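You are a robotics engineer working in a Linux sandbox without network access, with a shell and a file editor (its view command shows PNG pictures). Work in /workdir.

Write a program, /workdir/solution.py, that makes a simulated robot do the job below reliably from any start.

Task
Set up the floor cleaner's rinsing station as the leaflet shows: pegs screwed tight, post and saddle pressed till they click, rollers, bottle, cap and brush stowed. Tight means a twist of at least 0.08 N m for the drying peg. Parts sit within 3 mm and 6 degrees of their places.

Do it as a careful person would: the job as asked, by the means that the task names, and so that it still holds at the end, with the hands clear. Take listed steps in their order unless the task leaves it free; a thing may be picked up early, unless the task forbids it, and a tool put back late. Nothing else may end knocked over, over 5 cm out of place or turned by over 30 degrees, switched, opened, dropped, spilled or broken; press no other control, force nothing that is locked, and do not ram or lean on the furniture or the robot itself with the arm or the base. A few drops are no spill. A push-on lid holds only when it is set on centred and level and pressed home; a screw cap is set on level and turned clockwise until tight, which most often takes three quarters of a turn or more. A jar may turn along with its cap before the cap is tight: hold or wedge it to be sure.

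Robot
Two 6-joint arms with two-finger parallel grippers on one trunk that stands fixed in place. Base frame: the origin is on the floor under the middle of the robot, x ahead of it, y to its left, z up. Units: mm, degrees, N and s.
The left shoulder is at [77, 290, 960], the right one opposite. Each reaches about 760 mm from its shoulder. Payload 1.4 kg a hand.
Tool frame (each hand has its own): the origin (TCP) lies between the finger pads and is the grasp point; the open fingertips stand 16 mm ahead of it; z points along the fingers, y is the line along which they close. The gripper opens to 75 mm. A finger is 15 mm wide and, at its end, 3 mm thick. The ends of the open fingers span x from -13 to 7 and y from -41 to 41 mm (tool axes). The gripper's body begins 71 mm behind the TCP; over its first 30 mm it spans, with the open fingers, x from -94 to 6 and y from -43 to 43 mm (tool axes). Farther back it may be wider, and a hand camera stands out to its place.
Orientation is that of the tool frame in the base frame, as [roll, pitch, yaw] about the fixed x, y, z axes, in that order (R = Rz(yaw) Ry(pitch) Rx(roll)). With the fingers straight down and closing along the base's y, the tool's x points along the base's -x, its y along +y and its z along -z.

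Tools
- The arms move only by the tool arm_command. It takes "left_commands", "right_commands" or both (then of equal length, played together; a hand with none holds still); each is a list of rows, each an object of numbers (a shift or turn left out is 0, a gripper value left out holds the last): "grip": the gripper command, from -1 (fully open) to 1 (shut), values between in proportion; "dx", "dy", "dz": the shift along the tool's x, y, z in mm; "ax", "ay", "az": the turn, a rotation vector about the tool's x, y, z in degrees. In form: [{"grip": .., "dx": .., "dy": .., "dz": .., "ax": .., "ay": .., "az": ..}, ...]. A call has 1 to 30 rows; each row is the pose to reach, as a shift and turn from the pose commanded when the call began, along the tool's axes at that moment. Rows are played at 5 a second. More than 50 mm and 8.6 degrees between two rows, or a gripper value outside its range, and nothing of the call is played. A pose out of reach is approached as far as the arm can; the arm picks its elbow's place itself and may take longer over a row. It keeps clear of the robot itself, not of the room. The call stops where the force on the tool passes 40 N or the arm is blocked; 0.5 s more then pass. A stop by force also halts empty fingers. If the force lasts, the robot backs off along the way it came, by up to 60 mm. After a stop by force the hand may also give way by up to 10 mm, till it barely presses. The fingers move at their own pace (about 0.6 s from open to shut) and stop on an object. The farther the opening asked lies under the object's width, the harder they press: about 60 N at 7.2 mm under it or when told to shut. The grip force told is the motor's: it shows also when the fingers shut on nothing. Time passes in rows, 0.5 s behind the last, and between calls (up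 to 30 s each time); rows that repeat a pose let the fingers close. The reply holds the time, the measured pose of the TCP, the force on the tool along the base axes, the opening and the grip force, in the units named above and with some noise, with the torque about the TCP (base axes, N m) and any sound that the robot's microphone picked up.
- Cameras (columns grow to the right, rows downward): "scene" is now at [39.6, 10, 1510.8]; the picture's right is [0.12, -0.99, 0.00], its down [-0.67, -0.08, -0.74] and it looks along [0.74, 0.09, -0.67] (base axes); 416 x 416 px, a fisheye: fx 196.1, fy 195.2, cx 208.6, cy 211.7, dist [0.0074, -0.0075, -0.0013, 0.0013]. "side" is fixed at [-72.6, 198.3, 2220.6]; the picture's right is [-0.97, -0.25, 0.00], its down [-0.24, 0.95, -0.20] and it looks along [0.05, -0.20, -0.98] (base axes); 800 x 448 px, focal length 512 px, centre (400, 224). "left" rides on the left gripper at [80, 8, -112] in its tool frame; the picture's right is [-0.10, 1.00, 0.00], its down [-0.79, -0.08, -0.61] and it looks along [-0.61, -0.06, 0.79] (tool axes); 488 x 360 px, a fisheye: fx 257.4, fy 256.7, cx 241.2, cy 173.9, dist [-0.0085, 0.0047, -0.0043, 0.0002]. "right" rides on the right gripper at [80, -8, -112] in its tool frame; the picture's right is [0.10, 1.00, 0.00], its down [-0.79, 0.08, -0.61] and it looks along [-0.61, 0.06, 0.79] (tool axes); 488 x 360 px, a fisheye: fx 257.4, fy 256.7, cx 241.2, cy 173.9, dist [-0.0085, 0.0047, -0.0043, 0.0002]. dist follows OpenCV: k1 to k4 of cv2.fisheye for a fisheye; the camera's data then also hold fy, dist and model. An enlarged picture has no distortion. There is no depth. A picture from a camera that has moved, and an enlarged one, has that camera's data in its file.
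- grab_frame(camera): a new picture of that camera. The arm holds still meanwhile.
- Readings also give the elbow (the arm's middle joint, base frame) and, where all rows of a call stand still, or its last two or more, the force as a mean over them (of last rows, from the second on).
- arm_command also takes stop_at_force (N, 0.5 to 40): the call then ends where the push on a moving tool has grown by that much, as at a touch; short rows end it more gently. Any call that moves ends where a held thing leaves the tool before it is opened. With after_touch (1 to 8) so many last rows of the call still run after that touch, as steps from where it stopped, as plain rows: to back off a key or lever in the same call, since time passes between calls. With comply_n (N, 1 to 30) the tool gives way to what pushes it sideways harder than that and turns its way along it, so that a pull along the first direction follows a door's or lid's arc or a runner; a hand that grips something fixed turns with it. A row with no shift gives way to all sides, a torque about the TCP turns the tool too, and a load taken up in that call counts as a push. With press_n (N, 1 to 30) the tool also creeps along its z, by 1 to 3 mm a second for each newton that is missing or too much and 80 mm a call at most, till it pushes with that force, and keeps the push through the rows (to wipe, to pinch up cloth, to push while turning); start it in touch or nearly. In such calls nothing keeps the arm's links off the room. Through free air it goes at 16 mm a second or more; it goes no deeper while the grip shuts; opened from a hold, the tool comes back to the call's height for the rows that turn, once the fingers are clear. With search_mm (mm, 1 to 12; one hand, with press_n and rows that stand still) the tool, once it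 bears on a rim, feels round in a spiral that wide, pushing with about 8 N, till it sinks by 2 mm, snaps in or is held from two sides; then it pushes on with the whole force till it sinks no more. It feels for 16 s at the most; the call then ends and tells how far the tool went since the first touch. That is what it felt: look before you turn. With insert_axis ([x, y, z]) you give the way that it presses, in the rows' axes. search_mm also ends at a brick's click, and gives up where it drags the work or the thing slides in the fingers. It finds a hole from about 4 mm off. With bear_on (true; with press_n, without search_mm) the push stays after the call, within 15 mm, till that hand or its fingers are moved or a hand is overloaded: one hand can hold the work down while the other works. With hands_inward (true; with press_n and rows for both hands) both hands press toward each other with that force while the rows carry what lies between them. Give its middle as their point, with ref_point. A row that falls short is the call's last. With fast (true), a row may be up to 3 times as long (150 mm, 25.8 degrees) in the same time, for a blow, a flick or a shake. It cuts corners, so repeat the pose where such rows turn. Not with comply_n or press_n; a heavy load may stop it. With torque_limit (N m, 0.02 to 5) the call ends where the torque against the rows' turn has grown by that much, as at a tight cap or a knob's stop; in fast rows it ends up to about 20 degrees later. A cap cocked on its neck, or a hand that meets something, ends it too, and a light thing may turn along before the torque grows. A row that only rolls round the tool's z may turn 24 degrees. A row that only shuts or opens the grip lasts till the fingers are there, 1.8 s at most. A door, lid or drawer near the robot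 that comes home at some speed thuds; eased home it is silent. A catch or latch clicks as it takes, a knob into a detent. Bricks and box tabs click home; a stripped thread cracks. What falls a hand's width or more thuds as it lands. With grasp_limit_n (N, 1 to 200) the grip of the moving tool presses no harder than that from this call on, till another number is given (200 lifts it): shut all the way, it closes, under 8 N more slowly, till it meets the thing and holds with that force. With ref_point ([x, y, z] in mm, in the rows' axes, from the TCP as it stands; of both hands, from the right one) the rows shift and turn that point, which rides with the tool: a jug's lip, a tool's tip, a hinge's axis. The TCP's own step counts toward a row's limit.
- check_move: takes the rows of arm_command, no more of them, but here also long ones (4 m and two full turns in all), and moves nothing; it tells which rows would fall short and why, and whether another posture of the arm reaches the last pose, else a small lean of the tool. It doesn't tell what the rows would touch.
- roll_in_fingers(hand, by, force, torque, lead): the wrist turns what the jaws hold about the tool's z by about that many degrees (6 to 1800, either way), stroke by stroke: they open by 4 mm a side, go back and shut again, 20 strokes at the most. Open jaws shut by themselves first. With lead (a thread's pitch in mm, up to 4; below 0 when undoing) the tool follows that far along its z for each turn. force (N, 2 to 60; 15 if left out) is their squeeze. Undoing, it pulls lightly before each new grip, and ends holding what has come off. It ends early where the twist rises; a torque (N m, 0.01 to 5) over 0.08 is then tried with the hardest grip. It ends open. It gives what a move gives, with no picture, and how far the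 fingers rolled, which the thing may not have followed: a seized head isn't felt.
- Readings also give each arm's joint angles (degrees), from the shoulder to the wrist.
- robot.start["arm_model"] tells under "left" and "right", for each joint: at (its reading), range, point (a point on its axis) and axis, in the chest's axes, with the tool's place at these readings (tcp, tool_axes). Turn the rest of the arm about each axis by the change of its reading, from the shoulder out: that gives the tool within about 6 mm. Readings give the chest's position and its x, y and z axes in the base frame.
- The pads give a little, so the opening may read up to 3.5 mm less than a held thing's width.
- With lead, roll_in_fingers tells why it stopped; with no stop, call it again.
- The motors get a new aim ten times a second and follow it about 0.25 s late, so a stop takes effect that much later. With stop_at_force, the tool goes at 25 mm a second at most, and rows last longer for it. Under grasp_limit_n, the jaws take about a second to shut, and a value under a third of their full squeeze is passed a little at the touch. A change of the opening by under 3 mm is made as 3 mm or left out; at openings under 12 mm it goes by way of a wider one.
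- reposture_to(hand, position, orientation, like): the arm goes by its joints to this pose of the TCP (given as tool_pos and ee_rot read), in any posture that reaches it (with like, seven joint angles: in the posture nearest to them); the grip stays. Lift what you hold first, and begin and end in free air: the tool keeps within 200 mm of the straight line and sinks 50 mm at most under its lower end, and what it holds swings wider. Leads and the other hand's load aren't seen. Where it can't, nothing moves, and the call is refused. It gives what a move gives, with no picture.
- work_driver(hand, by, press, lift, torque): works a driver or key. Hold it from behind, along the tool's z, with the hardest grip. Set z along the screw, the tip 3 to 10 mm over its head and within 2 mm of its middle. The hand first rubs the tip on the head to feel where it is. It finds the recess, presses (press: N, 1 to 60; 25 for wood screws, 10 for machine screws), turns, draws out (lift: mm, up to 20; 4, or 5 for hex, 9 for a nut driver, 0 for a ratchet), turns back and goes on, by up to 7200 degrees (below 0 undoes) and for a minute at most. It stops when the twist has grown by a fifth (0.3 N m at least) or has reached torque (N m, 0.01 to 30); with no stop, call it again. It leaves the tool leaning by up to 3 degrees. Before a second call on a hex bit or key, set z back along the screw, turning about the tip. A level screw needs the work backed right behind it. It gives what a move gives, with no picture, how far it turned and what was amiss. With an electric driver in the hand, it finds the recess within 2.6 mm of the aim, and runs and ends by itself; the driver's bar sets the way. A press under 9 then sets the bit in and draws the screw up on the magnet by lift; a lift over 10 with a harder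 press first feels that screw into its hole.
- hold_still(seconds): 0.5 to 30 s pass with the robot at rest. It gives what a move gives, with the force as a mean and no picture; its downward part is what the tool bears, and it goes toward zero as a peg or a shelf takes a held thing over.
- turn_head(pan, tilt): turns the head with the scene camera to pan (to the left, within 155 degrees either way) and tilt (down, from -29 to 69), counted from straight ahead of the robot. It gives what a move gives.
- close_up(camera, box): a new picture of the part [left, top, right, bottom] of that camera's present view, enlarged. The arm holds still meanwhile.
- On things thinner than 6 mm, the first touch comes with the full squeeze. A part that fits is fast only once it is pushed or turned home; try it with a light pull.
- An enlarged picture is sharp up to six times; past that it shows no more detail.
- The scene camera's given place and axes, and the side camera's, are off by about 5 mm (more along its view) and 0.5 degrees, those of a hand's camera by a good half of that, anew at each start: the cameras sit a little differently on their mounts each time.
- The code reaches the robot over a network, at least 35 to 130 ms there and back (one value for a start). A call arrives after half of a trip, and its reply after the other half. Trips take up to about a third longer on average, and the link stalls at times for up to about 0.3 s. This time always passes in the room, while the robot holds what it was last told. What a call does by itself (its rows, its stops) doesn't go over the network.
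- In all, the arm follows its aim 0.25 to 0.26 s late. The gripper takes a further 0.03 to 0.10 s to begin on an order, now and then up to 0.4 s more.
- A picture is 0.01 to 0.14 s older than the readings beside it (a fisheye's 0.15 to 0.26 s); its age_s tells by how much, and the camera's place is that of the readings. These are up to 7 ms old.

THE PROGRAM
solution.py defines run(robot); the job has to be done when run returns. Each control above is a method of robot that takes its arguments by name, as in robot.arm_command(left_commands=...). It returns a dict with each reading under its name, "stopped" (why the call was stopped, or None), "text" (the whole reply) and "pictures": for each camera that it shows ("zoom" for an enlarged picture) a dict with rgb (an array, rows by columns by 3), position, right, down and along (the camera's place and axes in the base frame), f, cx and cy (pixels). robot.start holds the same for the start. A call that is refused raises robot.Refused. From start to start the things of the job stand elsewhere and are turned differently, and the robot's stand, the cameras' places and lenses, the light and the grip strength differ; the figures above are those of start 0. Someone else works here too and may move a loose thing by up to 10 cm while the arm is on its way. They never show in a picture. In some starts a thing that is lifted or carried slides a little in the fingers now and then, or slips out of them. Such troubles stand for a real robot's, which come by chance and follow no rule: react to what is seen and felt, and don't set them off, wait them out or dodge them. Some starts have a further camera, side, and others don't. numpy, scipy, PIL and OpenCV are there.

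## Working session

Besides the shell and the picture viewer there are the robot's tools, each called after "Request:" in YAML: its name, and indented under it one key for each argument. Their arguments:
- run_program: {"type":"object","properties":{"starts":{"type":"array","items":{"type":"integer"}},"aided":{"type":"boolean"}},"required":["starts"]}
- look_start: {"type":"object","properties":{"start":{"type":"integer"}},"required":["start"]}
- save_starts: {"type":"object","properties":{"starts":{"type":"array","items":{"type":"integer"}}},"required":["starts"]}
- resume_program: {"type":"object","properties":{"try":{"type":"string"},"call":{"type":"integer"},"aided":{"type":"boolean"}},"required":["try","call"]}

Start 0 reads:
time_s: 0.0
left_tool_pos: [304.2, 139.9, 962.5]
left_ee_rot: [179.8, 0.2, 180.0]
left_contact_force: [0.7, -0.3, -0.1]
left_ft_torque: [-0.01, 0.02, -0.02]
left_opening: 75.0
left_grip_force: 0.1
left_joint angles: [29.2, 12.6, 0.0, 94.5, 72.8, 90.3, 29.2]
left_elbow: [128.0, 262.0, 1217.9]
right_tool_pos: [256.0, -472.0, 962.4]
right_ee_rot: [-178.9, -0.1, 179.8]
right_contact_force: [-0.3, -0.8, -0.5]
right_ft_torque: [-0.01, 0.02, 0.02]
right_opening: 75.0
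right_grip_force: 0.0
right_joint angles: [-35.2, 4.7, 0.0, 103.8, 71.0, 90.9, -34.9]
right_elbow: [94.1, -323.9, 1222.9]
chest position: [-0.2, 0.0, 960.0]
chest axes: [[1.0, 0.0004, 0.0], [-0.0004, 1.0, 0.0], [0.0, 0.0, 1.0]]
head pan, tilt: [6.6, 42.1]
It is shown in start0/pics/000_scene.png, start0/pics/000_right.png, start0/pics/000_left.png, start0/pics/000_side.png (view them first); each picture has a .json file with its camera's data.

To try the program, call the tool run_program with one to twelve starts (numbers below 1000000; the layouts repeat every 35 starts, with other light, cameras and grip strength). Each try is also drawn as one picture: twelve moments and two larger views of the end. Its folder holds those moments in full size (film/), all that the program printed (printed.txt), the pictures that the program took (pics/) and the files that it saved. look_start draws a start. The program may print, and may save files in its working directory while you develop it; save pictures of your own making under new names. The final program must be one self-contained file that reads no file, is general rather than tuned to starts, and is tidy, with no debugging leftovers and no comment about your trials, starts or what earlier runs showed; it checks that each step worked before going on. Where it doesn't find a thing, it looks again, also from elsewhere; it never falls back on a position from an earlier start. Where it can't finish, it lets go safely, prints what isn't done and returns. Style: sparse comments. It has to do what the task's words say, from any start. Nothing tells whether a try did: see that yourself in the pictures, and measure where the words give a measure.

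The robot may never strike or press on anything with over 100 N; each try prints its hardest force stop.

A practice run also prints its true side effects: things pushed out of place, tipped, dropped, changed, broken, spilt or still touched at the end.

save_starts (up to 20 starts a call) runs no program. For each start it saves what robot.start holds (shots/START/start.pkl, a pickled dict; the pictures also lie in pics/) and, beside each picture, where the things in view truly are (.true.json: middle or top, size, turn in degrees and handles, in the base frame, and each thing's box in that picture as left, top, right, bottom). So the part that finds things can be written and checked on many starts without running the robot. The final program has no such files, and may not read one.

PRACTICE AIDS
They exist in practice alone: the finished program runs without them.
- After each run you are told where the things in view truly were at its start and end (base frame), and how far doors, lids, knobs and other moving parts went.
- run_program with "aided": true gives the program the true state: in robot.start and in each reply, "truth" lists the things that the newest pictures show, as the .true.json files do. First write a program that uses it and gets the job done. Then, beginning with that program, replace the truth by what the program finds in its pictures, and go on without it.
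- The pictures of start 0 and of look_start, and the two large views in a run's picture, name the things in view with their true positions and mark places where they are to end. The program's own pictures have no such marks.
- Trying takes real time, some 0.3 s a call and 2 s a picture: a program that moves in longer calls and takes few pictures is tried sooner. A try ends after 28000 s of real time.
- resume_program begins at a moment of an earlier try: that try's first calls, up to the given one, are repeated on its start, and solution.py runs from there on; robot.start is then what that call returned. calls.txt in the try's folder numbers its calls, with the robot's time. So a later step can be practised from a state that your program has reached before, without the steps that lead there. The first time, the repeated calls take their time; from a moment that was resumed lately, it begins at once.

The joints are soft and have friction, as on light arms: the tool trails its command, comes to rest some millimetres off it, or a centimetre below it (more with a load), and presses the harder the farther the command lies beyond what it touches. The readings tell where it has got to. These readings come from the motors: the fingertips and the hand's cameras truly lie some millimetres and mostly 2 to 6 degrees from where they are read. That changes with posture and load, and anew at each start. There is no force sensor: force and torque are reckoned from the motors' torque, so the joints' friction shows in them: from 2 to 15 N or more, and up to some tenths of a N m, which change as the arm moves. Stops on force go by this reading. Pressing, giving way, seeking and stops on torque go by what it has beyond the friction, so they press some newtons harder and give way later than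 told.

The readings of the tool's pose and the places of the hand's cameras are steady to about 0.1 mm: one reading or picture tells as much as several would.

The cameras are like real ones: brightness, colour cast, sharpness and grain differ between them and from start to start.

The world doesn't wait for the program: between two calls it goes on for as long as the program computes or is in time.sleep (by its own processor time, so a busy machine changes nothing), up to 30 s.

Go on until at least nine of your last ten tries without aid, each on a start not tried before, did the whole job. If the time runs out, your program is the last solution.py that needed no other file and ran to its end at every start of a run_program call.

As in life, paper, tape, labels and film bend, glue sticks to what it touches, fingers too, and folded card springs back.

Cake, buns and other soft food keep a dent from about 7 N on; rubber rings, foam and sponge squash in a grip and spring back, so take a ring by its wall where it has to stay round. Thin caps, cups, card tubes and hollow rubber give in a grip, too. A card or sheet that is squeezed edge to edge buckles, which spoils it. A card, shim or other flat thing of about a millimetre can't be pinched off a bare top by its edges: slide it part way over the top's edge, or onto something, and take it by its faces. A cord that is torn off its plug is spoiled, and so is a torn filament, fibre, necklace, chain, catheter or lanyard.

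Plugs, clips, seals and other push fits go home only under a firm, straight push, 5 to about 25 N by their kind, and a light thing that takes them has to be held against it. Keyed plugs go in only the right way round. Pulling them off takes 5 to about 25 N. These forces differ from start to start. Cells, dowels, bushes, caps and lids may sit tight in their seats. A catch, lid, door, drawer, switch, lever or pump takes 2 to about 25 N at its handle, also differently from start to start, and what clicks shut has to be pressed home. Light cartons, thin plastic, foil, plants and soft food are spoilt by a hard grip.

```bash
cd /workdir; ls -laR . | head -50; cat start0/pics/*.json | head -150; nproc; free -g
```

```text
.:
total 16
drwxr-xr-x  4 agent agent 4096 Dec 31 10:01 .
drwxr-xr-x 22 root  root  4096 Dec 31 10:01 ..
drwxr-xr-x  2 agent agent 4096 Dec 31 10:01 pics
drwxr-xr-x  3 agent agent 4096 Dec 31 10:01 start0

./pics:
total 8
drwxr-xr-x 2 agent agent 4096 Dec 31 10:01 .
drwxr-xr-x 4 agent agent 4096 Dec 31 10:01 ..

./start0:
total 12
drwxr-xr-x 3 agent agent 4096 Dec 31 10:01 .
drwxr-xr-x 4 agent agent 4096 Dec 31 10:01 ..
drwxr-xr-x 2 agent agent 4096 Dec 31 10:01 pics

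./start0/pics:
total 1440
drwxr-xr-x 2 agent agent   4096 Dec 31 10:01 .
drwxr-xr-x 3 agent agent   4096 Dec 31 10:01 ..
-rw-r--r-- 1 agent agent    274 Jan  1  1970 000_left.json
-rw-r--r-- 1 agent agent 245029 Jan  1  1970 000_left.png
-rw-r--r-- 1 agent agent    273 Jan  1  1970 000_right.json
-rw-r--r-- 1 agent agent 301055 Jan  1  1970 000_right.png
-rw-r--r-- 1 agent agent    271 Jan  1  1970 000_scene.json
-rw-r--r-- 1 agent agent 242420 Jan  1  1970 000_scene.png
-rw-r--r-- 1 agent agent    197 Jan  1  1970 000_side.json
-rw-r--r-- 1 agent agent 654981 Jan  1  1970 000_side.png
{"position": [224.7, 147.3, 1073.8], "right": [0.0973, 0.9953, 0.0041], "down": [0.7855, -0.0793, 0.6138], "along": [0.6111, -0.0565, -0.7895], "f": 257.4, "cx": 241.2, "cy": 173.9, "fy": 256.7, "dist": [-0.0085, 0.0047, -0.0043, 0.0002], "model": "fisheye", "age_s": 0.204}{"position": [175.1, -477.1, 1074.1], "right": [-0.094, 0.9954, -0.0181], "down": [0.7888, 0.0855, 0.6087], "along": [0.6074, 0.043, -0.7932], "f": 257.4, "cx": 241.2, "cy": 173.9, "fy": 256.7, "dist": [-0.0085, 0.0047, -0.0043, 0.0002], "model": "fisheye", "age_s": 0.161}{"position": [39.6, 10.0, 1510.8], "right": [0.1158, -0.9933, 0.0], "down": [-0.6661, -0.0776, -0.7418], "along": [0.7369, 0.0859, -0.6706], "f": 196.1, "cx": 208.6, "cy": 211.7, "fy": 195.2, "dist": [0.0074, -0.0075, -0.0013, 0.0013], "model": "fisheye", "age_s": 0.223}{"position": [-72.6, 198.3, 2220.6], "right": [-0.9692, -0.2464, 0.0], "down": [-0.2411, 0.9487, -0.2045], "along": [0.0504, -0.1982, -0.9789], "f": 512.3, "cx": 400.0, "cy": 224.0, "age_s": 0.092}2
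               total        used        free      shared  buff/cache   available
Mem:               3           0           3           0           0           3
Swap:              0           0           0
```

View /workdir/start0/pics/000_scene.png

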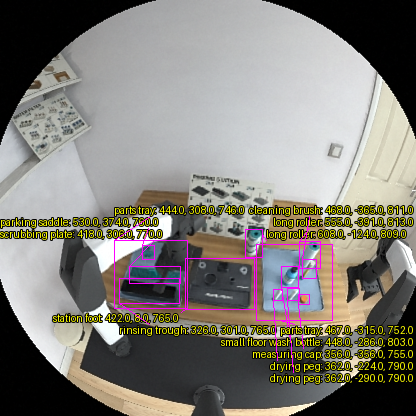

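View /workdir/start0/pics/000_right.png

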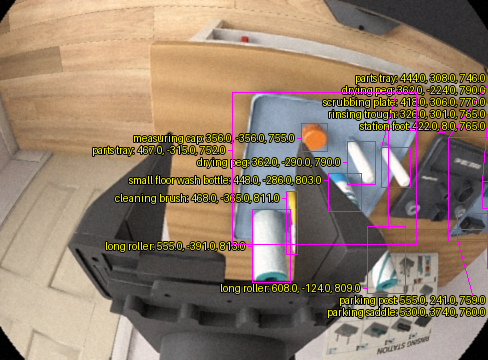

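View /workdir/start0/pics/000_left.png

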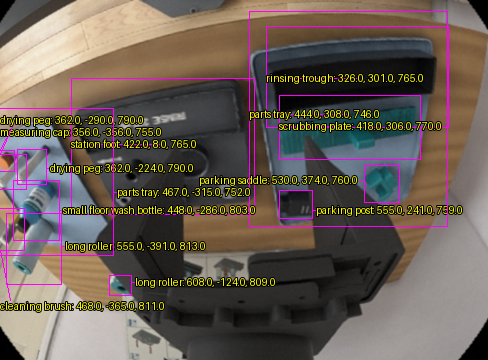

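View /workdir/start0/pics/000_side.png

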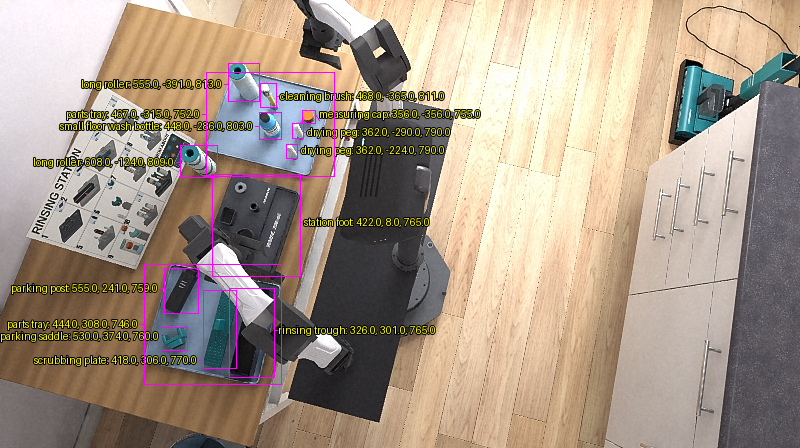

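```bash
cd /workdir; cat > solution.py <<'E'
import pickle
def run(robot):
    s=robot.start
    print({k:v for k,v in s.items() if k not in('pictures',)})
    for box in ([185,165,280,260],[185,170,235,220],[230,175,280,225],[185,195,235,245],[230,195,280,245],[180,245,260,325],[110,230,195,315],[250,225,340,315]):
        r=robot.close_up(camera='scene',box=box)
        print(r['text'],{k:v for k,v in r['pictures']['zoom'].items() if k!='rgb'},r['pictures']['zoom']['rgb'].shape)
    for box in ([20,90,200,270],[205,170,315,280]):
        r=robot.close_up(camera='side',box=box)
E
```

```text
(no output)
```

Request:
run_program:
  starts: [0]
  aided: true

```text
start 0: the program ran to its end; ended at 1 s after 10 calls; force stops 0; side effects: none; picture: runs/001_start0/film.png
truly, at the start (base frame, mm): station foot middle [422.0, 8.0, 765.0], turned -92.0 degrees; rinsing trough middle [326.0, 301.0, 765.0], turned -87.0 degrees; scrubbing plate middle [418.0, 306.0, 770.0], turned -87.0 degrees; long roller middle [608.0, -124.0, 809.0], turned 88.0 degrees; long roller middle [555.0, -391.0, 813.0], turned -5.0 degrees; small floor wash bottle middle [448.0, -286.0, 803.0], turned -128.0 degrees; measuring cap middle [356.0, -356.0, 755.0], turned 143.0 degrees; cleaning brush middle [468.0, -365.0, 811.0], turned -90.0 degrees; parking post middle [555.0, 241.0, 759.0], turned -9.0 degrees; parking saddle middle [530.0, 374.0, 760.0], turned 40.0 degrees; drying peg middle [362.0, -224.0, 790.0], turned -90.0 degrees; drying peg middle [362.0, -290.0, 790.0], turned -90.0 degrees; parts tray middle [444.0, 308.0, 746.0], turned -87.0 degrees; parts tray middle [467.0, -315.0, 752.0], turned -90.0 degrees
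truly, at the end (base frame, mm): station foot middle [422.0, 8.0, 765.0], turned -92.0 degrees; rinsing trough middle [326.0, 301.0, 765.0], turned -87.0 degrees; scrubbing plate middle [418.0, 306.0, 770.0], turned -87.0 degrees; long roller middle [608.0, -124.0, 809.0], turned 88.0 degrees; long roller middle [555.0, -391.0, 813.0], turned -5.0 degrees; small floor wash bottle middle [448.0, -286.0, 803.0], turned -128.0 degrees; measuring cap middle [356.0, -356.0, 755.0], turned 143.0 degrees; cleaning brush middle [468.0, -365.0, 811.0], turned -90.0 degrees; parking post middle [555.0, 241.0, 759.0], turned -9.0 degrees; parking saddle middle [530.0, 374.0, 760.0], turned 40.0 degrees; drying peg middle [362.0, -224.0, 790.0], turned -90.0 degrees; drying peg middle [362.0, -290.0, 790.0], turned -90.0 degrees; parts tray middle [444.0, 308.0, 746.0], turned -87.0 degrees; parts tray middle [467.0, -315.0, 752.0], turned -90.0 degrees
False, False], 'tcp': [255.8, -472.1, 2.1], 'tool_axes': [[-1.0, 0.0037, 0.0015], [0.0037, 0.9998, -0.0189], [-0.0016, -0.0189, -0.9998]]}}}
4.08 times; it has an f, cx and cy of its own {'position': array([  39.6,    9.9, 1510.8]), 'right': array([ 0.1154, -0.9933,  0.    ]), 'down': array([-0.6661, -0.0774, -0.7418]), 'along': array([ 0.7369,  0.0856, -0.6706]), 'f': 799.6, 'cx': 101.4, 'cy': 204.1, 'age_s': 0.226} (416, 416, 3)
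7.91 times; it has an f, cx and cy of its own {'position': array([  39.6,   10. , 1510.8]), 'right': array([ 0.1154, -0.9933,  0.    ]), 'down': array([-0.6661, -0.0774, -0.7418]), 'along': array([ 0.7369,  0.0856, -0.6706]), 'f': 1551.8, 'cx': 196.0, 'cy': 343.9, 'age_s': 0.226} (416, 416, 3)
7.70 times; it has an f, cx and cy of its own {'position': array([  39.6,   10. , 1510.8]), 'right': array([ 0.1154, -0.9933,  0.    ]), 'down': array([-0.6661, -0.0774, -0.7418]), 'along': array([ 0.7369,  0.0856, -0.6706]), 'f': 1510.8, 'cx': -166.2, 'cy': 304.3, 'age_s': 0.229} (416, 416, 3)
7.91 times; it has an f, cx and cy of its own {'position': array([  39.6,   10. , 1510.8]), 'right': array([ 0.1154, -0.9933,  0.    ]), 'down': array([-0.6661, -0.0774, -0.7418]), 'along': array([ 0.7369,  0.0856, -0.6706]), 'f': 1551.8, 'cx': 196.0, 'cy': 140.0, 'age_s': 0.229} (416, 416, 3)
7.72 times; it has an f, cx and cy of its own {'position': array([  39.6,   10. , 1510.8]), 'right': array([ 0.1154, -0.9933,  0.    ]), 'down': array([-0.6661, -0.0774, -0.7418]), 'along': array([ 0.7369,  0.0856, -0.6706]), 'f': 1514.5, 'cx': -166.6, 'cy': 139.6, 'age_s': 0.219} (416, 416, 3)
4.24 times; it has an f, cx and cy of its own {'position': array([  39.6,   10. , 1510.8]), 'right': array([ 0.1154, -0.9933,  0.    ]), 'down': array([-0.6661, -0.0774, -0.7418]), 'along': array([ 0.7369,  0.0856, -0.6706]), 'f': 832.4, 'cx': 150.5, 'cy': -144.0, 'age_s': 0.228} (416, 416, 3)
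3.83 times; it has an f, cx and cy of its own {'position': array([  39.6,   10. , 1510.8]), 'right': array([ 0.1154, -0.9933,  0.    ]), 'down': array([-0.6661, -0.0774, -0.7418]), 'along': array([ 0.7369,  0.0856, -0.6706]), 'f': 751.8, 'cx': 465.1, 'cy': -70.9, 'age_s': 0.22} (416, 416, 3)
3.10 times; it has an f, cx and cy of its own {'position': array([  39.6,   10. , 1510.8]), 'right': array([ 0.1154, -0.9933,  0.    ]), 'down': array([-0.6661, -0.0774, -0.7418]), 'along': array([ 0.7369,  0.0856, -0.6706]), 'f': 608.4, 'cx': -130.6, 'cy': -29.2, 'age_s': 0.244} (416, 416, 3)
```

Request:
save_starts:
  starts: [0,1,2,3,4,5,6,7,8,9,10,11,12,13,14,15,16,17,18,19]

```text
shots/0: start.pkl, pics/000_scene.true.json, pics/000_right.true.json, pics/000_left.true.json, pics/000_side.true.json
shots/1: start.pkl, pics/000_scene.true.json, pics/000_right.true.json, pics/000_left.true.json, pics/000_side.true.json
shots/2: start.pkl, pics/000_scene.true.json, pics/000_right.true.json, pics/000_left.true.json, pics/000_side.true.json
shots/3: start.pkl, pics/000_scene.true.json, pics/000_right.true.json, pics/000_left.true.json, pics/000_side.true.json
shots/4: start.pkl, pics/000_scene.true.json, pics/000_right.true.json, pics/000_left.true.json, pics/000_side.true.json
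shots/5: start.pkl, pics/000_scene.true.json, pics/000_right.true.json, pics/000_left.true.json, pics/000_side.true.json
shots/6: start.pkl, pics/000_scene.true.json, pics/000_right.true.json, pics/000_left.true.json, pics/000_side.true.json
shots/7: start.pkl, pics/000_scene.true.json, pics/000_right.true.json, pics/000_left.true.json, pics/000_side.true.json
shots/8: start.pkl, pics/000_scene.true.json, pics/000_right.true.json, pics/000_left.true.json, pics/000_side.true.json
shots/9: start.pkl, pics/000_scene.true.json, pics/000_right.true.json, pics/000_left.true.json, pics/000_side.true.json
shots/10: start.pkl, pics/000_scene.true.json, pics/000_right.true.json, pics/000_left.true.json, pics/000_side.true.json
shots/11: start.pkl, pics/000_scene.true.json, pics/000_right.true.json, pics/000_left.true.json, pics/000_side.true.json
shots/12: start.pkl, pics/000_scene.true.json, pics/000_right.true.json, pics/000_left.true.json, pics/000_side.true.json
shots/13: start.pkl, pics/000_scene.true.json, pics/000_right.true.json, pics/000_left.true.json, pics/000_side.true.json
shots/14: start.pkl, pics/000_scene.true.json, pics/000_right.true.json, pics/000_left.true.json, pics/000_side.true.json
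shots/15: start.pkl, pics/000_scene.true.json, pics/000_right.true.json, pics/000_left.true.json, pics/000_side.true.json
shots/16: start.pkl, pics/000_scene.true.json, pics/000_right.true.json, pics/000_left.true.json, pics/000_side.true.json
shots/17: start.pkl, pics/000_scene.true.json, pics/000_right.true.json, pics/000_left.true.json, pics/000_side.true.json
shots/18: start.pkl, pics/000_scene.true.json, pics/000_right.true.json, pics/000_left.true.json, pics/000_side.true.json
shots/19: start.pkl, pics/000_scene.true.json, pics/000_right.true.json, pics/000_left.true.json, pics/000_side.true.json
```

```bash
cd /workdir; ls -R runs/001_start0 shots/0; cat runs/001_start0/printed.txt | head -c 9000; echo; cat runs/001_start0/calls.txt; cat shots/0/pics/000_scene.true.json; python3 -V; pip list 2>/dev/null
```

```text
runs/001_start0:
calls.txt
film
film.png
pics
printed.txt
solution.py

runs/001_start0/film:
00_0s.png
01_0s.png
02_0s.png
03_0s.png
04_0s.png
05_0s.png
06_1s.png
07_1s.png
08_1s.png
09_1s.png
10_1s.png
11_1s.png

runs/001_start0/pics:
000_left.json
000_left.png
000_right.json
000_right.png
000_scene.json
000_scene.png
000_side.json
000_side.png
001_zoom.json
001_zoom.png
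002_zoom.json
002_zoom.png
003_zoom.json
003_zoom.png
004_zoom.json
004_zoom.png
005_zoom.json
005_zoom.png
006_zoom.json
006_zoom.png
007_zoom.json
007_zoom.png
008_zoom.json
008_zoom.png
009_zoom.json
009_zoom.png
010_zoom.json
010_zoom.png

shots/0:
pics
start.pkl

shots/0/pics:
000_left.json
000_left.png
000_left.true.json
000_right.json
000_right.png
000_right.true.json
000_scene.json
000_scene.png
000_scene.true.json
000_side.json
000_side.png
000_side.true.json
{'stopped': None, 'text': 'time_s: 0.0\nleft_tool_pos: [304.2, 139.9, 962.5]\nleft_ee_rot: [179.8, 0.2, 180.0]\nleft_contact_force: [0.7, -0.3, -0.1]\nleft_ft_torque: [-0.01, 0.02, -0.02]\nleft_opening: 75.0\nleft_grip_force: 0.1\nleft_joint angles: [29.2, 12.6, 0.0, 94.5, 72.8, 90.3, 29.2]\nleft_elbow: [128.0, 262.0, 1217.9]\nright_tool_pos: [256.0, -472.0, 962.4]\nright_ee_rot: [-178.9, -0.1, 179.8]\nright_contact_force: [-0.3, -0.8, -0.5]\nright_ft_torque: [-0.01, 0.02, 0.02]\nright_opening: 75.0\nright_grip_force: 0.0\nright_joint angles: [-35.2, 4.7, 0.0, 103.8, 71.0, 90.9, -34.9]\nright_elbow: [94.1, -323.9, 1222.9]\nchest position: [-0.2, 0.0, 960.0]\nchest axes: [[1.0, 0.0004, 0.0], [-0.0004, 1.0, 0.0], [0.0, 0.0, 1.0]]\nhead pan, tilt: [6.6, 42.1]', 'time_s': 0.0, 'left_tool_pos': [304.2, 139.9, 962.5], 'left_ee_rot': [179.8, 0.2, 180.0], 'left_contact_force': [0.7, -0.3, -0.1], 'left_ft_torque': [-0.01, 0.02, -0.02], 'left_opening': 75.0, 'left_grip_force': 0.1, 'left_joint angles': [29.2, 12.6, 0.0, 94.5, 72.8, 90.3, 29.2], 'left_elbow': [128.0, 262.0, 1217.9], 'right_tool_pos': [256.0, -472.0, 962.4], 'right_ee_rot': [-178.9, -0.1, 179.8], 'right_contact_force': [-0.3, -0.8, -0.5], 'right_ft_torque': [-0.01, 0.02, 0.02], 'right_opening': 75.0, 'right_grip_force': 0.0, 'right_joint angles': [-35.2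, 4.7, 0.0, 103.8, 71.0, 90.9, -34.9], 'right_elbow': [94.1, -323.9, 1222.9], 'chest position': [-0.2, 0.0, 960.0], 'chest axes': [[1.0, 0.0004, 0.0], [-0.0004, 1.0, 0.0], [0.0, 0.0, 1.0]], 'head pan, tilt': [6.6, 42.1], 'truth': [{'name': 'station foot', 'centre': [422.0, 8.0, 765.0], 'size': [264.0, 216.0, 50.0], 'yaw': -92.0, 'tilt': 0, 'foot_top_z': [740.0, 790.0]}, {'name': 'rinsing trough', 'centre': [326.0, 301.0, 765.0], 'size': [240.0, 58.0, 42.0], 'yaw': -87.0, 'tilt': 0, 'foot_top_z': [744.0, 786.0]}, {'name': 'scrubbing plate', 'centre': [418.0, 306.0, 770.0], 'size': [232.0, 50.0, 52.0], 'yaw': -87.0, 'tilt': 0, 'foot_top_z': [744.0, 796.0]}, {'name': 'long roller', 'centre': [608.0, -124.0, 809.0], 'size': [57.0, 54.0, 139.0], 'yaw': 88.0, 'tilt': 0, 'foot_top_z': [740.0, 879.0]}, {'name': 'long roller', 'centre': [555.0, -391.0, 813.0], 'size': [57.0, 54.0, 139.0], 'yaw': -5.0, 'tilt': 0, 'foot_top_z': [744.0, 883.0]}, {'name': 'small floor wash bottle', 'centre': [448.0, -286.0, 803.0], 'size': [46.0, 46.0, 119.0], 'yaw': -128.0, 'tilt': 0, 'foot_top_z': [744.0, 863.0]}, {'name': 'measuring cap', 'centre': [356.0, -356.0, 755.0], 'size': [35.0, 35.0, 22.0], 'yaw': 143.0, 'tilt': 0, 'foot_top_z': [744.0, 766.0]}, {'name': 'cleaning brush', 'centre': [468.0, -365.0, 811.0], 'size': [23.0, 23.0, 134.0], 'yaw': -90.0, 'tilt': 0, 'foot_top_z': [744.0, 878.0]}, {'name': 'parking post', 'centre': [555.0, 241.0, 759.0], 'size': [40.0, 30.0, 126.0], 'yaw': -9.0, 'tilt': 90, 'foot_top_z': [744.0, 774.0]}, {'name': 'parking saddle', 'centre': [530.0, 374.0, 760.0], 'size': [56.0, 31.0, 46.0], 'yaw': 40.0, 'tilt': 90, 'foot_top_z': [744.0, 775.0]}, {'name': 'drying peg', 'centre': [362.0, -224.0, 790.0], 'size': [18.0, 18.0, 92.0], 'yaw': -90.0, 'tilt': 0, 'foot_top_z':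 [744.0, 836.0]}, {'name': 'drying peg', 'centre': [362.0, -290.0, 790.0], 'size': [18.0, 18.0, 92.0], 'yaw': -90.0, 'tilt': 0, 'foot_top_z': [744.0, 836.0]}, {'name': 'parts tray', 'centre': [444.0, 308.0, 746.0], 'size': [280.0, 330.0, 12.0], 'yaw': -87.0, 'tilt': 0, 'foot_top_z': [740.0, 752.0]}, {'name': 'parts tray', 'centre': [467.0, -315.0, 752.0], 'size': [280.0, 330.0, 24.0], 'yaw': -90.0, 'tilt': 0, 'foot_top_z': [740.0, 764.0]}], 'arm_model': {'left': {'at': [29.21, 12.64, 0.01, 94.51, 72.78, 90.26, 29.22], 'range': [[-148.0, 173.0], [-88.0, 118.0], [0.0, 0.0], [2.0, 175.0], [-88.0, 88.0], [2.0, 178.0], [-118.0, 118.0]], 'point': [[60.0, 300.0, -40.9], [77.4, 290.2, 0.0], [77.4, 290.2, 0.0], [127.9, 262.0, 257.6], [347.6, 139.1, 242.7], [382.2, 119.8, 168.7], [347.9, 139.2, 133.4]], 'axis': [[0.0, 0.0, -1.0], [0.4881, 0.8728, 0.0], [0.0, 0.0, 0.0], [0.4881, 0.8728, 0.0], [0.4881, 0.8728, 0.0], [0.8728, -0.4881, 0.0013], [-0.0033, -0.0034, 1.0]], 'slides': [False, False, False, False, False, False, False], 'tcp': [304.3, 139.7, 2.3], 'tool_axes': [[-1.0, 0.0, -0.0033], [-0.0001, 1.0, 0.0034], [0.0033, 0.0034, -1.0]]}, 'right': {'at': [-35.16, 4.69, 0.0, 103.81, 70.95, 90.94, -34.95], 'range': [[-148.0, 173.0], [-88.0, 118.0], [0.0, 0.0], [2.0, 175.0], [-88.0, 88.0], [2.0, 178.0], [-118.0, 118.0]], 'point': [[60.0, -300.0, -40.9], [76.4, -311.5, 0.0], [76.4, -311.5, 0.0], [94.0, -323.9, 263.1], [299.5, -468.7, 242.3], [332.4, -491.9, 168.7], [300.0, -469.8, 133.0]], 'axis': [[0.0, 0.0, 1.0], [0.5758, 0.8176, 0.0], [0.0, 0.0, 0.0], [0.5758, 0.8176, 0.0], [0.5758, 0.8176, 0.0], [-0.8175, 0.5758, -0.0096], [-0.0016, -0.0189, -0.9998]], 'slides': [False, False, False, False, False, False, False], 'tcp': [255.8, -472.1, 2.1], 'tool_axes': [[-1.0, 0.0037, 0.0015], [0.0037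, 0.9998, -0.0189], [-0.0016, -0.0189, -0.9998]]}}}
4.08 times; it has an f, cx and cy of its own {'position': array([  39.6,    9.9, 1510.8]), 'right': array([ 0.1154, -0.9933,  0.    ]), 'down': array([-0.6661, -0.0774, -0.7418]), 'along': array([ 0.7369,  0.0856, -0.6706]), 'f': 799.6, 'cx': 101.4, 'cy': 204.1, 'age_s': 0.226} (416, 416, 3)
7.91 times; it has an f, cx and cy of its own {'position': array([  39.6,   10. , 1510.8]), 'right': array([ 0.1154, -0.9933,  0.    ]), 'down': array([-0.6661, -0.0774, -0.7418]), 'along': array([ 0.7369,  0.0856, -0.6706]), 'f': 1551.8, 'cx': 196.0, 'cy': 343.9, 'age_s': 0.226} (416, 416, 3)
7.70 times; it has an f, cx and cy of its own {'position': array([  39.6,   10. , 1510.8]), 'right': array([ 0.1154, -0.9933,  0.    ]), 'down': array([-0.6661, -0.0774, -0.7418]), 'along': array([ 0.7369,  0.0856, -0.6706]), 'f': 1510.8, 'cx': -166.2, 'cy': 304.3, 'age_s': 0.229} (416, 416, 3)
7.91 times; it has an f, cx and cy of its own {'position': array([  39.6,   10. , 1510.8]), 'right': array([ 0.1154, -0.9933,  0.    ]), 'down': array([-0.6661, -0.0774, -0.7418]), 'along': array([ 0.7369,  0.0856, -0.6706]), 'f': 1551.8, 'cx': 196.0, 'cy': 140.0, 'age_s': 0.229} (416, 416, 3)
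7.72 times; it has an f, cx and cy of its own {'position': array([  39.6,   10. , 1510.8]), 'right': array([ 0.1154, -0.9933,  0.    ]), 'down': array([-0.6661, -0.0774, -0.7418]), 'along': array([ 0.7369,  0.0856, -0.6706]), 'f': 1514.5, 'cx': -166.6, 'cy': 139.6, 'age_s': 0.219} (416, 416, 3)
4.24 times; it has an f, cx and cy of its own {'position': array([  39.6,   10. , 1510.8]), 'right': array([ 0.1154, -0.9933,  0.    ]), 'down': array([-0.6661, -0.0774, -0.7418]), 'along': array([ 0.7369,  0.0856, -0.6706]), 'f': 832.4, 'cx': 150.5, 'cy': -144.0, 'age_s': 0.228} (416, 416, 3)
3.83 times; it has an f, cx and cy of its own {'position': array([  39.6,   10. , 1510.8]), 'right': array([ 0.1154, -0.9933,  0.    ]), 'down': array([-0.6661, -0.0774, -0.7418]), 'along': array([ 0.7369,  0.0856, -0.6706]), 'f': 751.8, 'cx': 465.1, 'cy': -70.9, 'age_s': 0.22} (416, 416, 3)
3.10 times; it has an f, cx and cy of its own {'position': array([  39.6,   10. , 1510.8]), 'right': array([ 0.1154, -0.9933,  0.    ]), 'down': array([-0.6661, -0.0774, -0.7418]), 'along': array([ 0.7369,  0.0856, -0.6706]), 'f': 608.4, 'cx': -130.6, 'cy': -29.2, 'age_s': 0.244} (416, 416, 3)

1 0.1 s close_up
2 0.2 s close_up
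3 0.2 s close_up
4 0.3 s close_up
5 0.4 s close_up
6 0.6 s close_up
7 0.9 s close_up
8 1.0 s close_up
9 1.1 s close_up
10 1.2 s close_up
{"time_s": 0.0, "things": [{"name": "station foot", "centre": [422.0, 8.0, 765.0], "size": [264.0, 216.0, 50.0], "yaw": -92.0, "tilt": 0, "foot_top_z": [740.0, 790.0], "box": [185, 258, 254, 309]}, {"name": "rinsing trough", "centre": [326.0, 301.0, 765.0], "size": [240.0, 58.0, 42.0], "yaw": -87.0, "tilt": 0, "foot_top_z": [744.0, 786.0], "box": [119, 278, 179, 303]}, {"name": "scrubbing plate", "centre": [418.0, 306.0, 770.0], "size": [232.0, 50.0, 52.0], "yaw": -87.0, "tilt": 0, "foot_top_z": [744.0, 796.0], "box": [129, 266, 180, 283]}, {"name": "long roller", "centre": [608.0, -124.0, 809.0], "size": [57.0, 54.0, 139.0], "yaw": 88.0, "tilt": 0, "foot_top_z": [740.0, 879.0], "box": [245, 229, 262, 257]}, {"name": "long roller", "centre": [555.0, -391.0, 813.0], "size": [57.0, 54.0, 139.0], "yaw": -5.0, "tilt": 0, "foot_top_z": [744.0, 883.0], "box": [299, 241, 320, 268]}, {"name": "small floor wash bottle", "centre": [448.0, -286.0, 803.0], "size": [46.0, 46.0, 119.0], "yaw": -128.0, "tilt": 0, "foot_top_z": [744.0, 863.0], "box": [281, 266, 298, 287]}, {"name": "measuring cap", "centre": [356.0, -356.0, 755.0], "size": [35.0, 35.0, 22.0], "yaw": 143.0, "tilt": 0, "foot_top_z": [744.0, 766.0], "box": [298, 294, 309, 304]}, {"name": "cleaning brush", "centre": [468.0, -365.0, 811.0], "size": [23.0, 23.0, 134.0], "yaw": -90.0, "tilt": 0, "foot_top_z": [744.0, 878.0], "box": [302, 259, 316, 278]}, {"name": "parking post", "centre": [555.0, 241.0, 759.0], "size": [40.0, 30.0, 126.0], "yaw": -9.0, "tilt": 90, "foot_top_z": [744.0, 774.0]}, {"name": "parking saddle", "centre": [530.0, 374.0, 760.0], "size": [56.0, 31.0, 46.0], "yaw": 40.0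, "tilt": 90, "foot_top_z": [744.0, 775.0], "box": [142, 245, 154, 259]}, {"name": "drying peg", "centre": [362.0, -224.0, 790.0], "size": [18.0, 18.0, 92.0], "yaw": -90.0, "tilt": 0, "foot_top_z": [744.0, 836.0], "box": [273, 289, 282, 300]}, {"name": "drying peg", "centre": [362.0, -290.0, 790.0], "size": [18.0, 18.0, 92.0], "yaw": -90.0, "tilt": 0, "foot_top_z": [744.0, 836.0], "box": [287, 288, 299, 300]}, {"name": "parts tray", "centre": [444.0, 308.0, 746.0], "size": [280.0, 330.0, 12.0], "yaw": -87.0, "tilt": 0, "foot_top_z": [740.0, 752.0], "box": [114, 240, 187, 308]}, {"name": "parts tray", "centre": [467.0, -315.0, 752.0], "size": [280.0, 330.0, 24.0], "yaw": -90.0, "tilt": 0, "foot_top_z": [740.0, 764.0], "box": [256, 244, 332, 320]}]}Python 3.13.15
```

View /workdir/runs/001_start0/film.png

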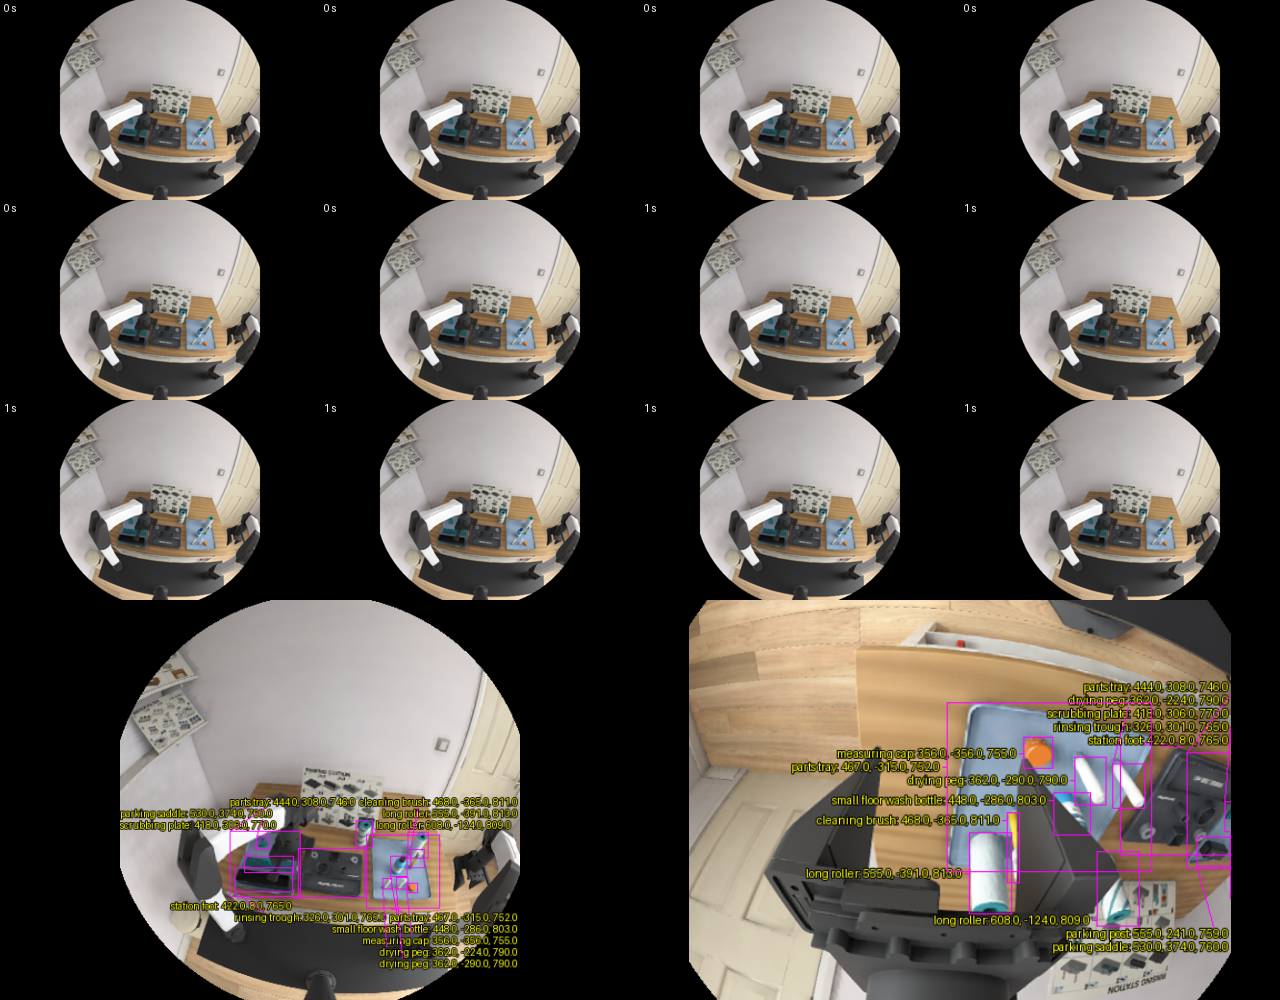

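```bash
cd /workdir; mkdir -p tools v; cat > tools/mont.py <<'E'
import sys,cv2,numpy as np
def mont(files,out,cols=2,scale=1.0):
    ims=[cv2.imread(f) if isinstance(f,str) else f for f in files]
    ims=[cv2.resize(i,None,fx=scale,fy=scale,interpolation=cv2.INTER_CUBIC if scale>1 else cv2.INTER_AREA) for i in ims]
    h=max(i.shape[0] for i in ims);w=max(i.shape[1] for i in ims)
    rows=(len(ims)+cols-1)//cols
    M=np.zeros((rows*h,cols*w,3),np.uint8)
    for k,i in enumerate(ims):
        if isinstance(files[k],str): cv2.putText(i,'/'.join(files[k].split('/')[-3::2]),(3,12),0,.4,(0,0,255),1)
        M[k//cols*h:k//cols*h+i.shape[0],k%cols*w:k%cols*w+i.shape[1]]=i
    cv2.imwrite(out,M)
if __name__=='__main__':
    mont(sys.argv[4:],sys.argv[1],int(sys.argv[2]),float(sys.argv[3]))
E
python3 tools/mont.py v/a.png 2 1.8 runs/001_start0/pics/00[2-5]_zoom.png; python3 tools/mont.py v/b.png 2 1.8 runs/001_start0/pics/00[1678]_zoom.png;  python3 tools/mont.py v/c.png 1 1.8 runs/001_start0/pics/009_zoom.png runs/001_start0/pics/010_zoom.png; python3 -c "
import cv2,scipy,numpy;print(cv2.__version__,scipy.__version__,numpy.__version__)"; which gcc g++ cc; python3 -c "help('modules')" 2>/dev/null | tr -s ' \n' ' ' | head -c 4000
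```

```text
4.12.0 1.16.1 2.3.5
 Please wait a moment while I gather a list of all available modules... OpenGL _statistics fileinput rlcompleter PIL _string fnmatch robot_link __future__ _strptime fractions runpy __hello__ _struct fsspec sched __phello__ _suggestions ftplib scipy _abc _symtable functools secrets _aix_support _sysconfig gc select _android_support _sysconfigdata__linux_x86_64-linux-gnu genericpath selectors _apple_support _testbuffer getopt shelve _ast _testcapi getpass shlex _asyncio _testclinic gettext shutil _bisect _testclinic_limited glfw signal _blake2 _testexternalinspection glob site _bz2 _testimportmultiple graphlib smtplib _codecs _testinternalcapi grp socket _codecs_cn _testlimitedcapi gzip socketserver _codecs_hk _testmultiphase hashlib solution _codecs_iso2022 _testsinglephase heapq sqlite3 _codecs_jp _thread hmac sre_compile _codecs_kr _threading_local html sre_constants _codecs_tw _tokenize http sre_parse _collections _tracemalloc idlelib ssl _collections_abc _typing imaplib stat _colorize _uuid importlib statistics _compat_pickle _warnings importlib_resources string _compression _weakref inspect stringprep _contextvars _weakrefset io struct _csv _xxtestfuzz ipaddress subprocess _ctypes _zoneinfo itertools symtable _ctypes_test abc json sys _curses absl keyword sysconfig _curses_panel antigravity linecache syslog _datetime argparse locale tabnanny _dbm array logging tarfile _decimal ast lzma tempfile _elementtree asyncio mailbox termios _functools atexit marshal test _gdbm base64 math textwrap _hashlib bdb mimetypes this _heapq binascii mmap threading _imp bisect modulefinder time _interpchannels builtins mujoco timeit _interpqueues bz2 multiprocessing tkinter _interpreters cProfile netrc token _io calendar ntpath tokenize _ios_support cmath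 nturl2path tomllib _json cmd numbers trace _locale code numpy traceback _lsprof codecs opcode tracemalloc _lzma codeop operator tty _markupbase collections optparse turtle _md5 colorsys os turtledemo _multibytecodec compileall pathlib types _multiprocessing concurrent pdb typing _opcode configparser pickle typing_extensions _opcode_metadata contextlib pickletools unicodedata _operator contextvars pkgutil unittest _osx_support copy platform urllib _pickle copyreg plistlib uuid _posixshmem csv poplib venv _posixsubprocess ctypes posix warnings _py_abc curses posixpath wave _pydatetime cv2 pprint weakref _pydecimal dataclasses profile webbrowser _pyio datetime pstats wsgiref _pylong dbm pty xml _pyrepl decimal pwd xmlrpc _queue difflib py_compile xxlimited _random dis pyclbr xxlimited_35 _sha1 doctest pydoc xxsubtype _sha2 email pydoc_data zipapp _sha3 encodings pyexpat zipfile _signal ensurepip queue zipimport _sitebuiltins enum quopri zipp _socket errno random zlib _sqlite3 etils re zoneinfo _sre faulthandler readline _ssl fcntl reprlib _stat filecmp resource Enter any module name to get more help. Or, type "modules spam" to search for modules whose name or summary contain the string "spam". which: no gcc in (/usr/local/sbin:/usr/local/bin:/usr/sbin:/usr/bin:/sbin:/bin)
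which: no g++ in (/usr/local/sbin:/usr/local/bin:/usr/sbin:/usr/bin:/sbin:/bin)
which: no cc in (/usr/local/sbin:/usr/local/bin:/usr/sbin:/usr/bin:/sbin:/bin)
```

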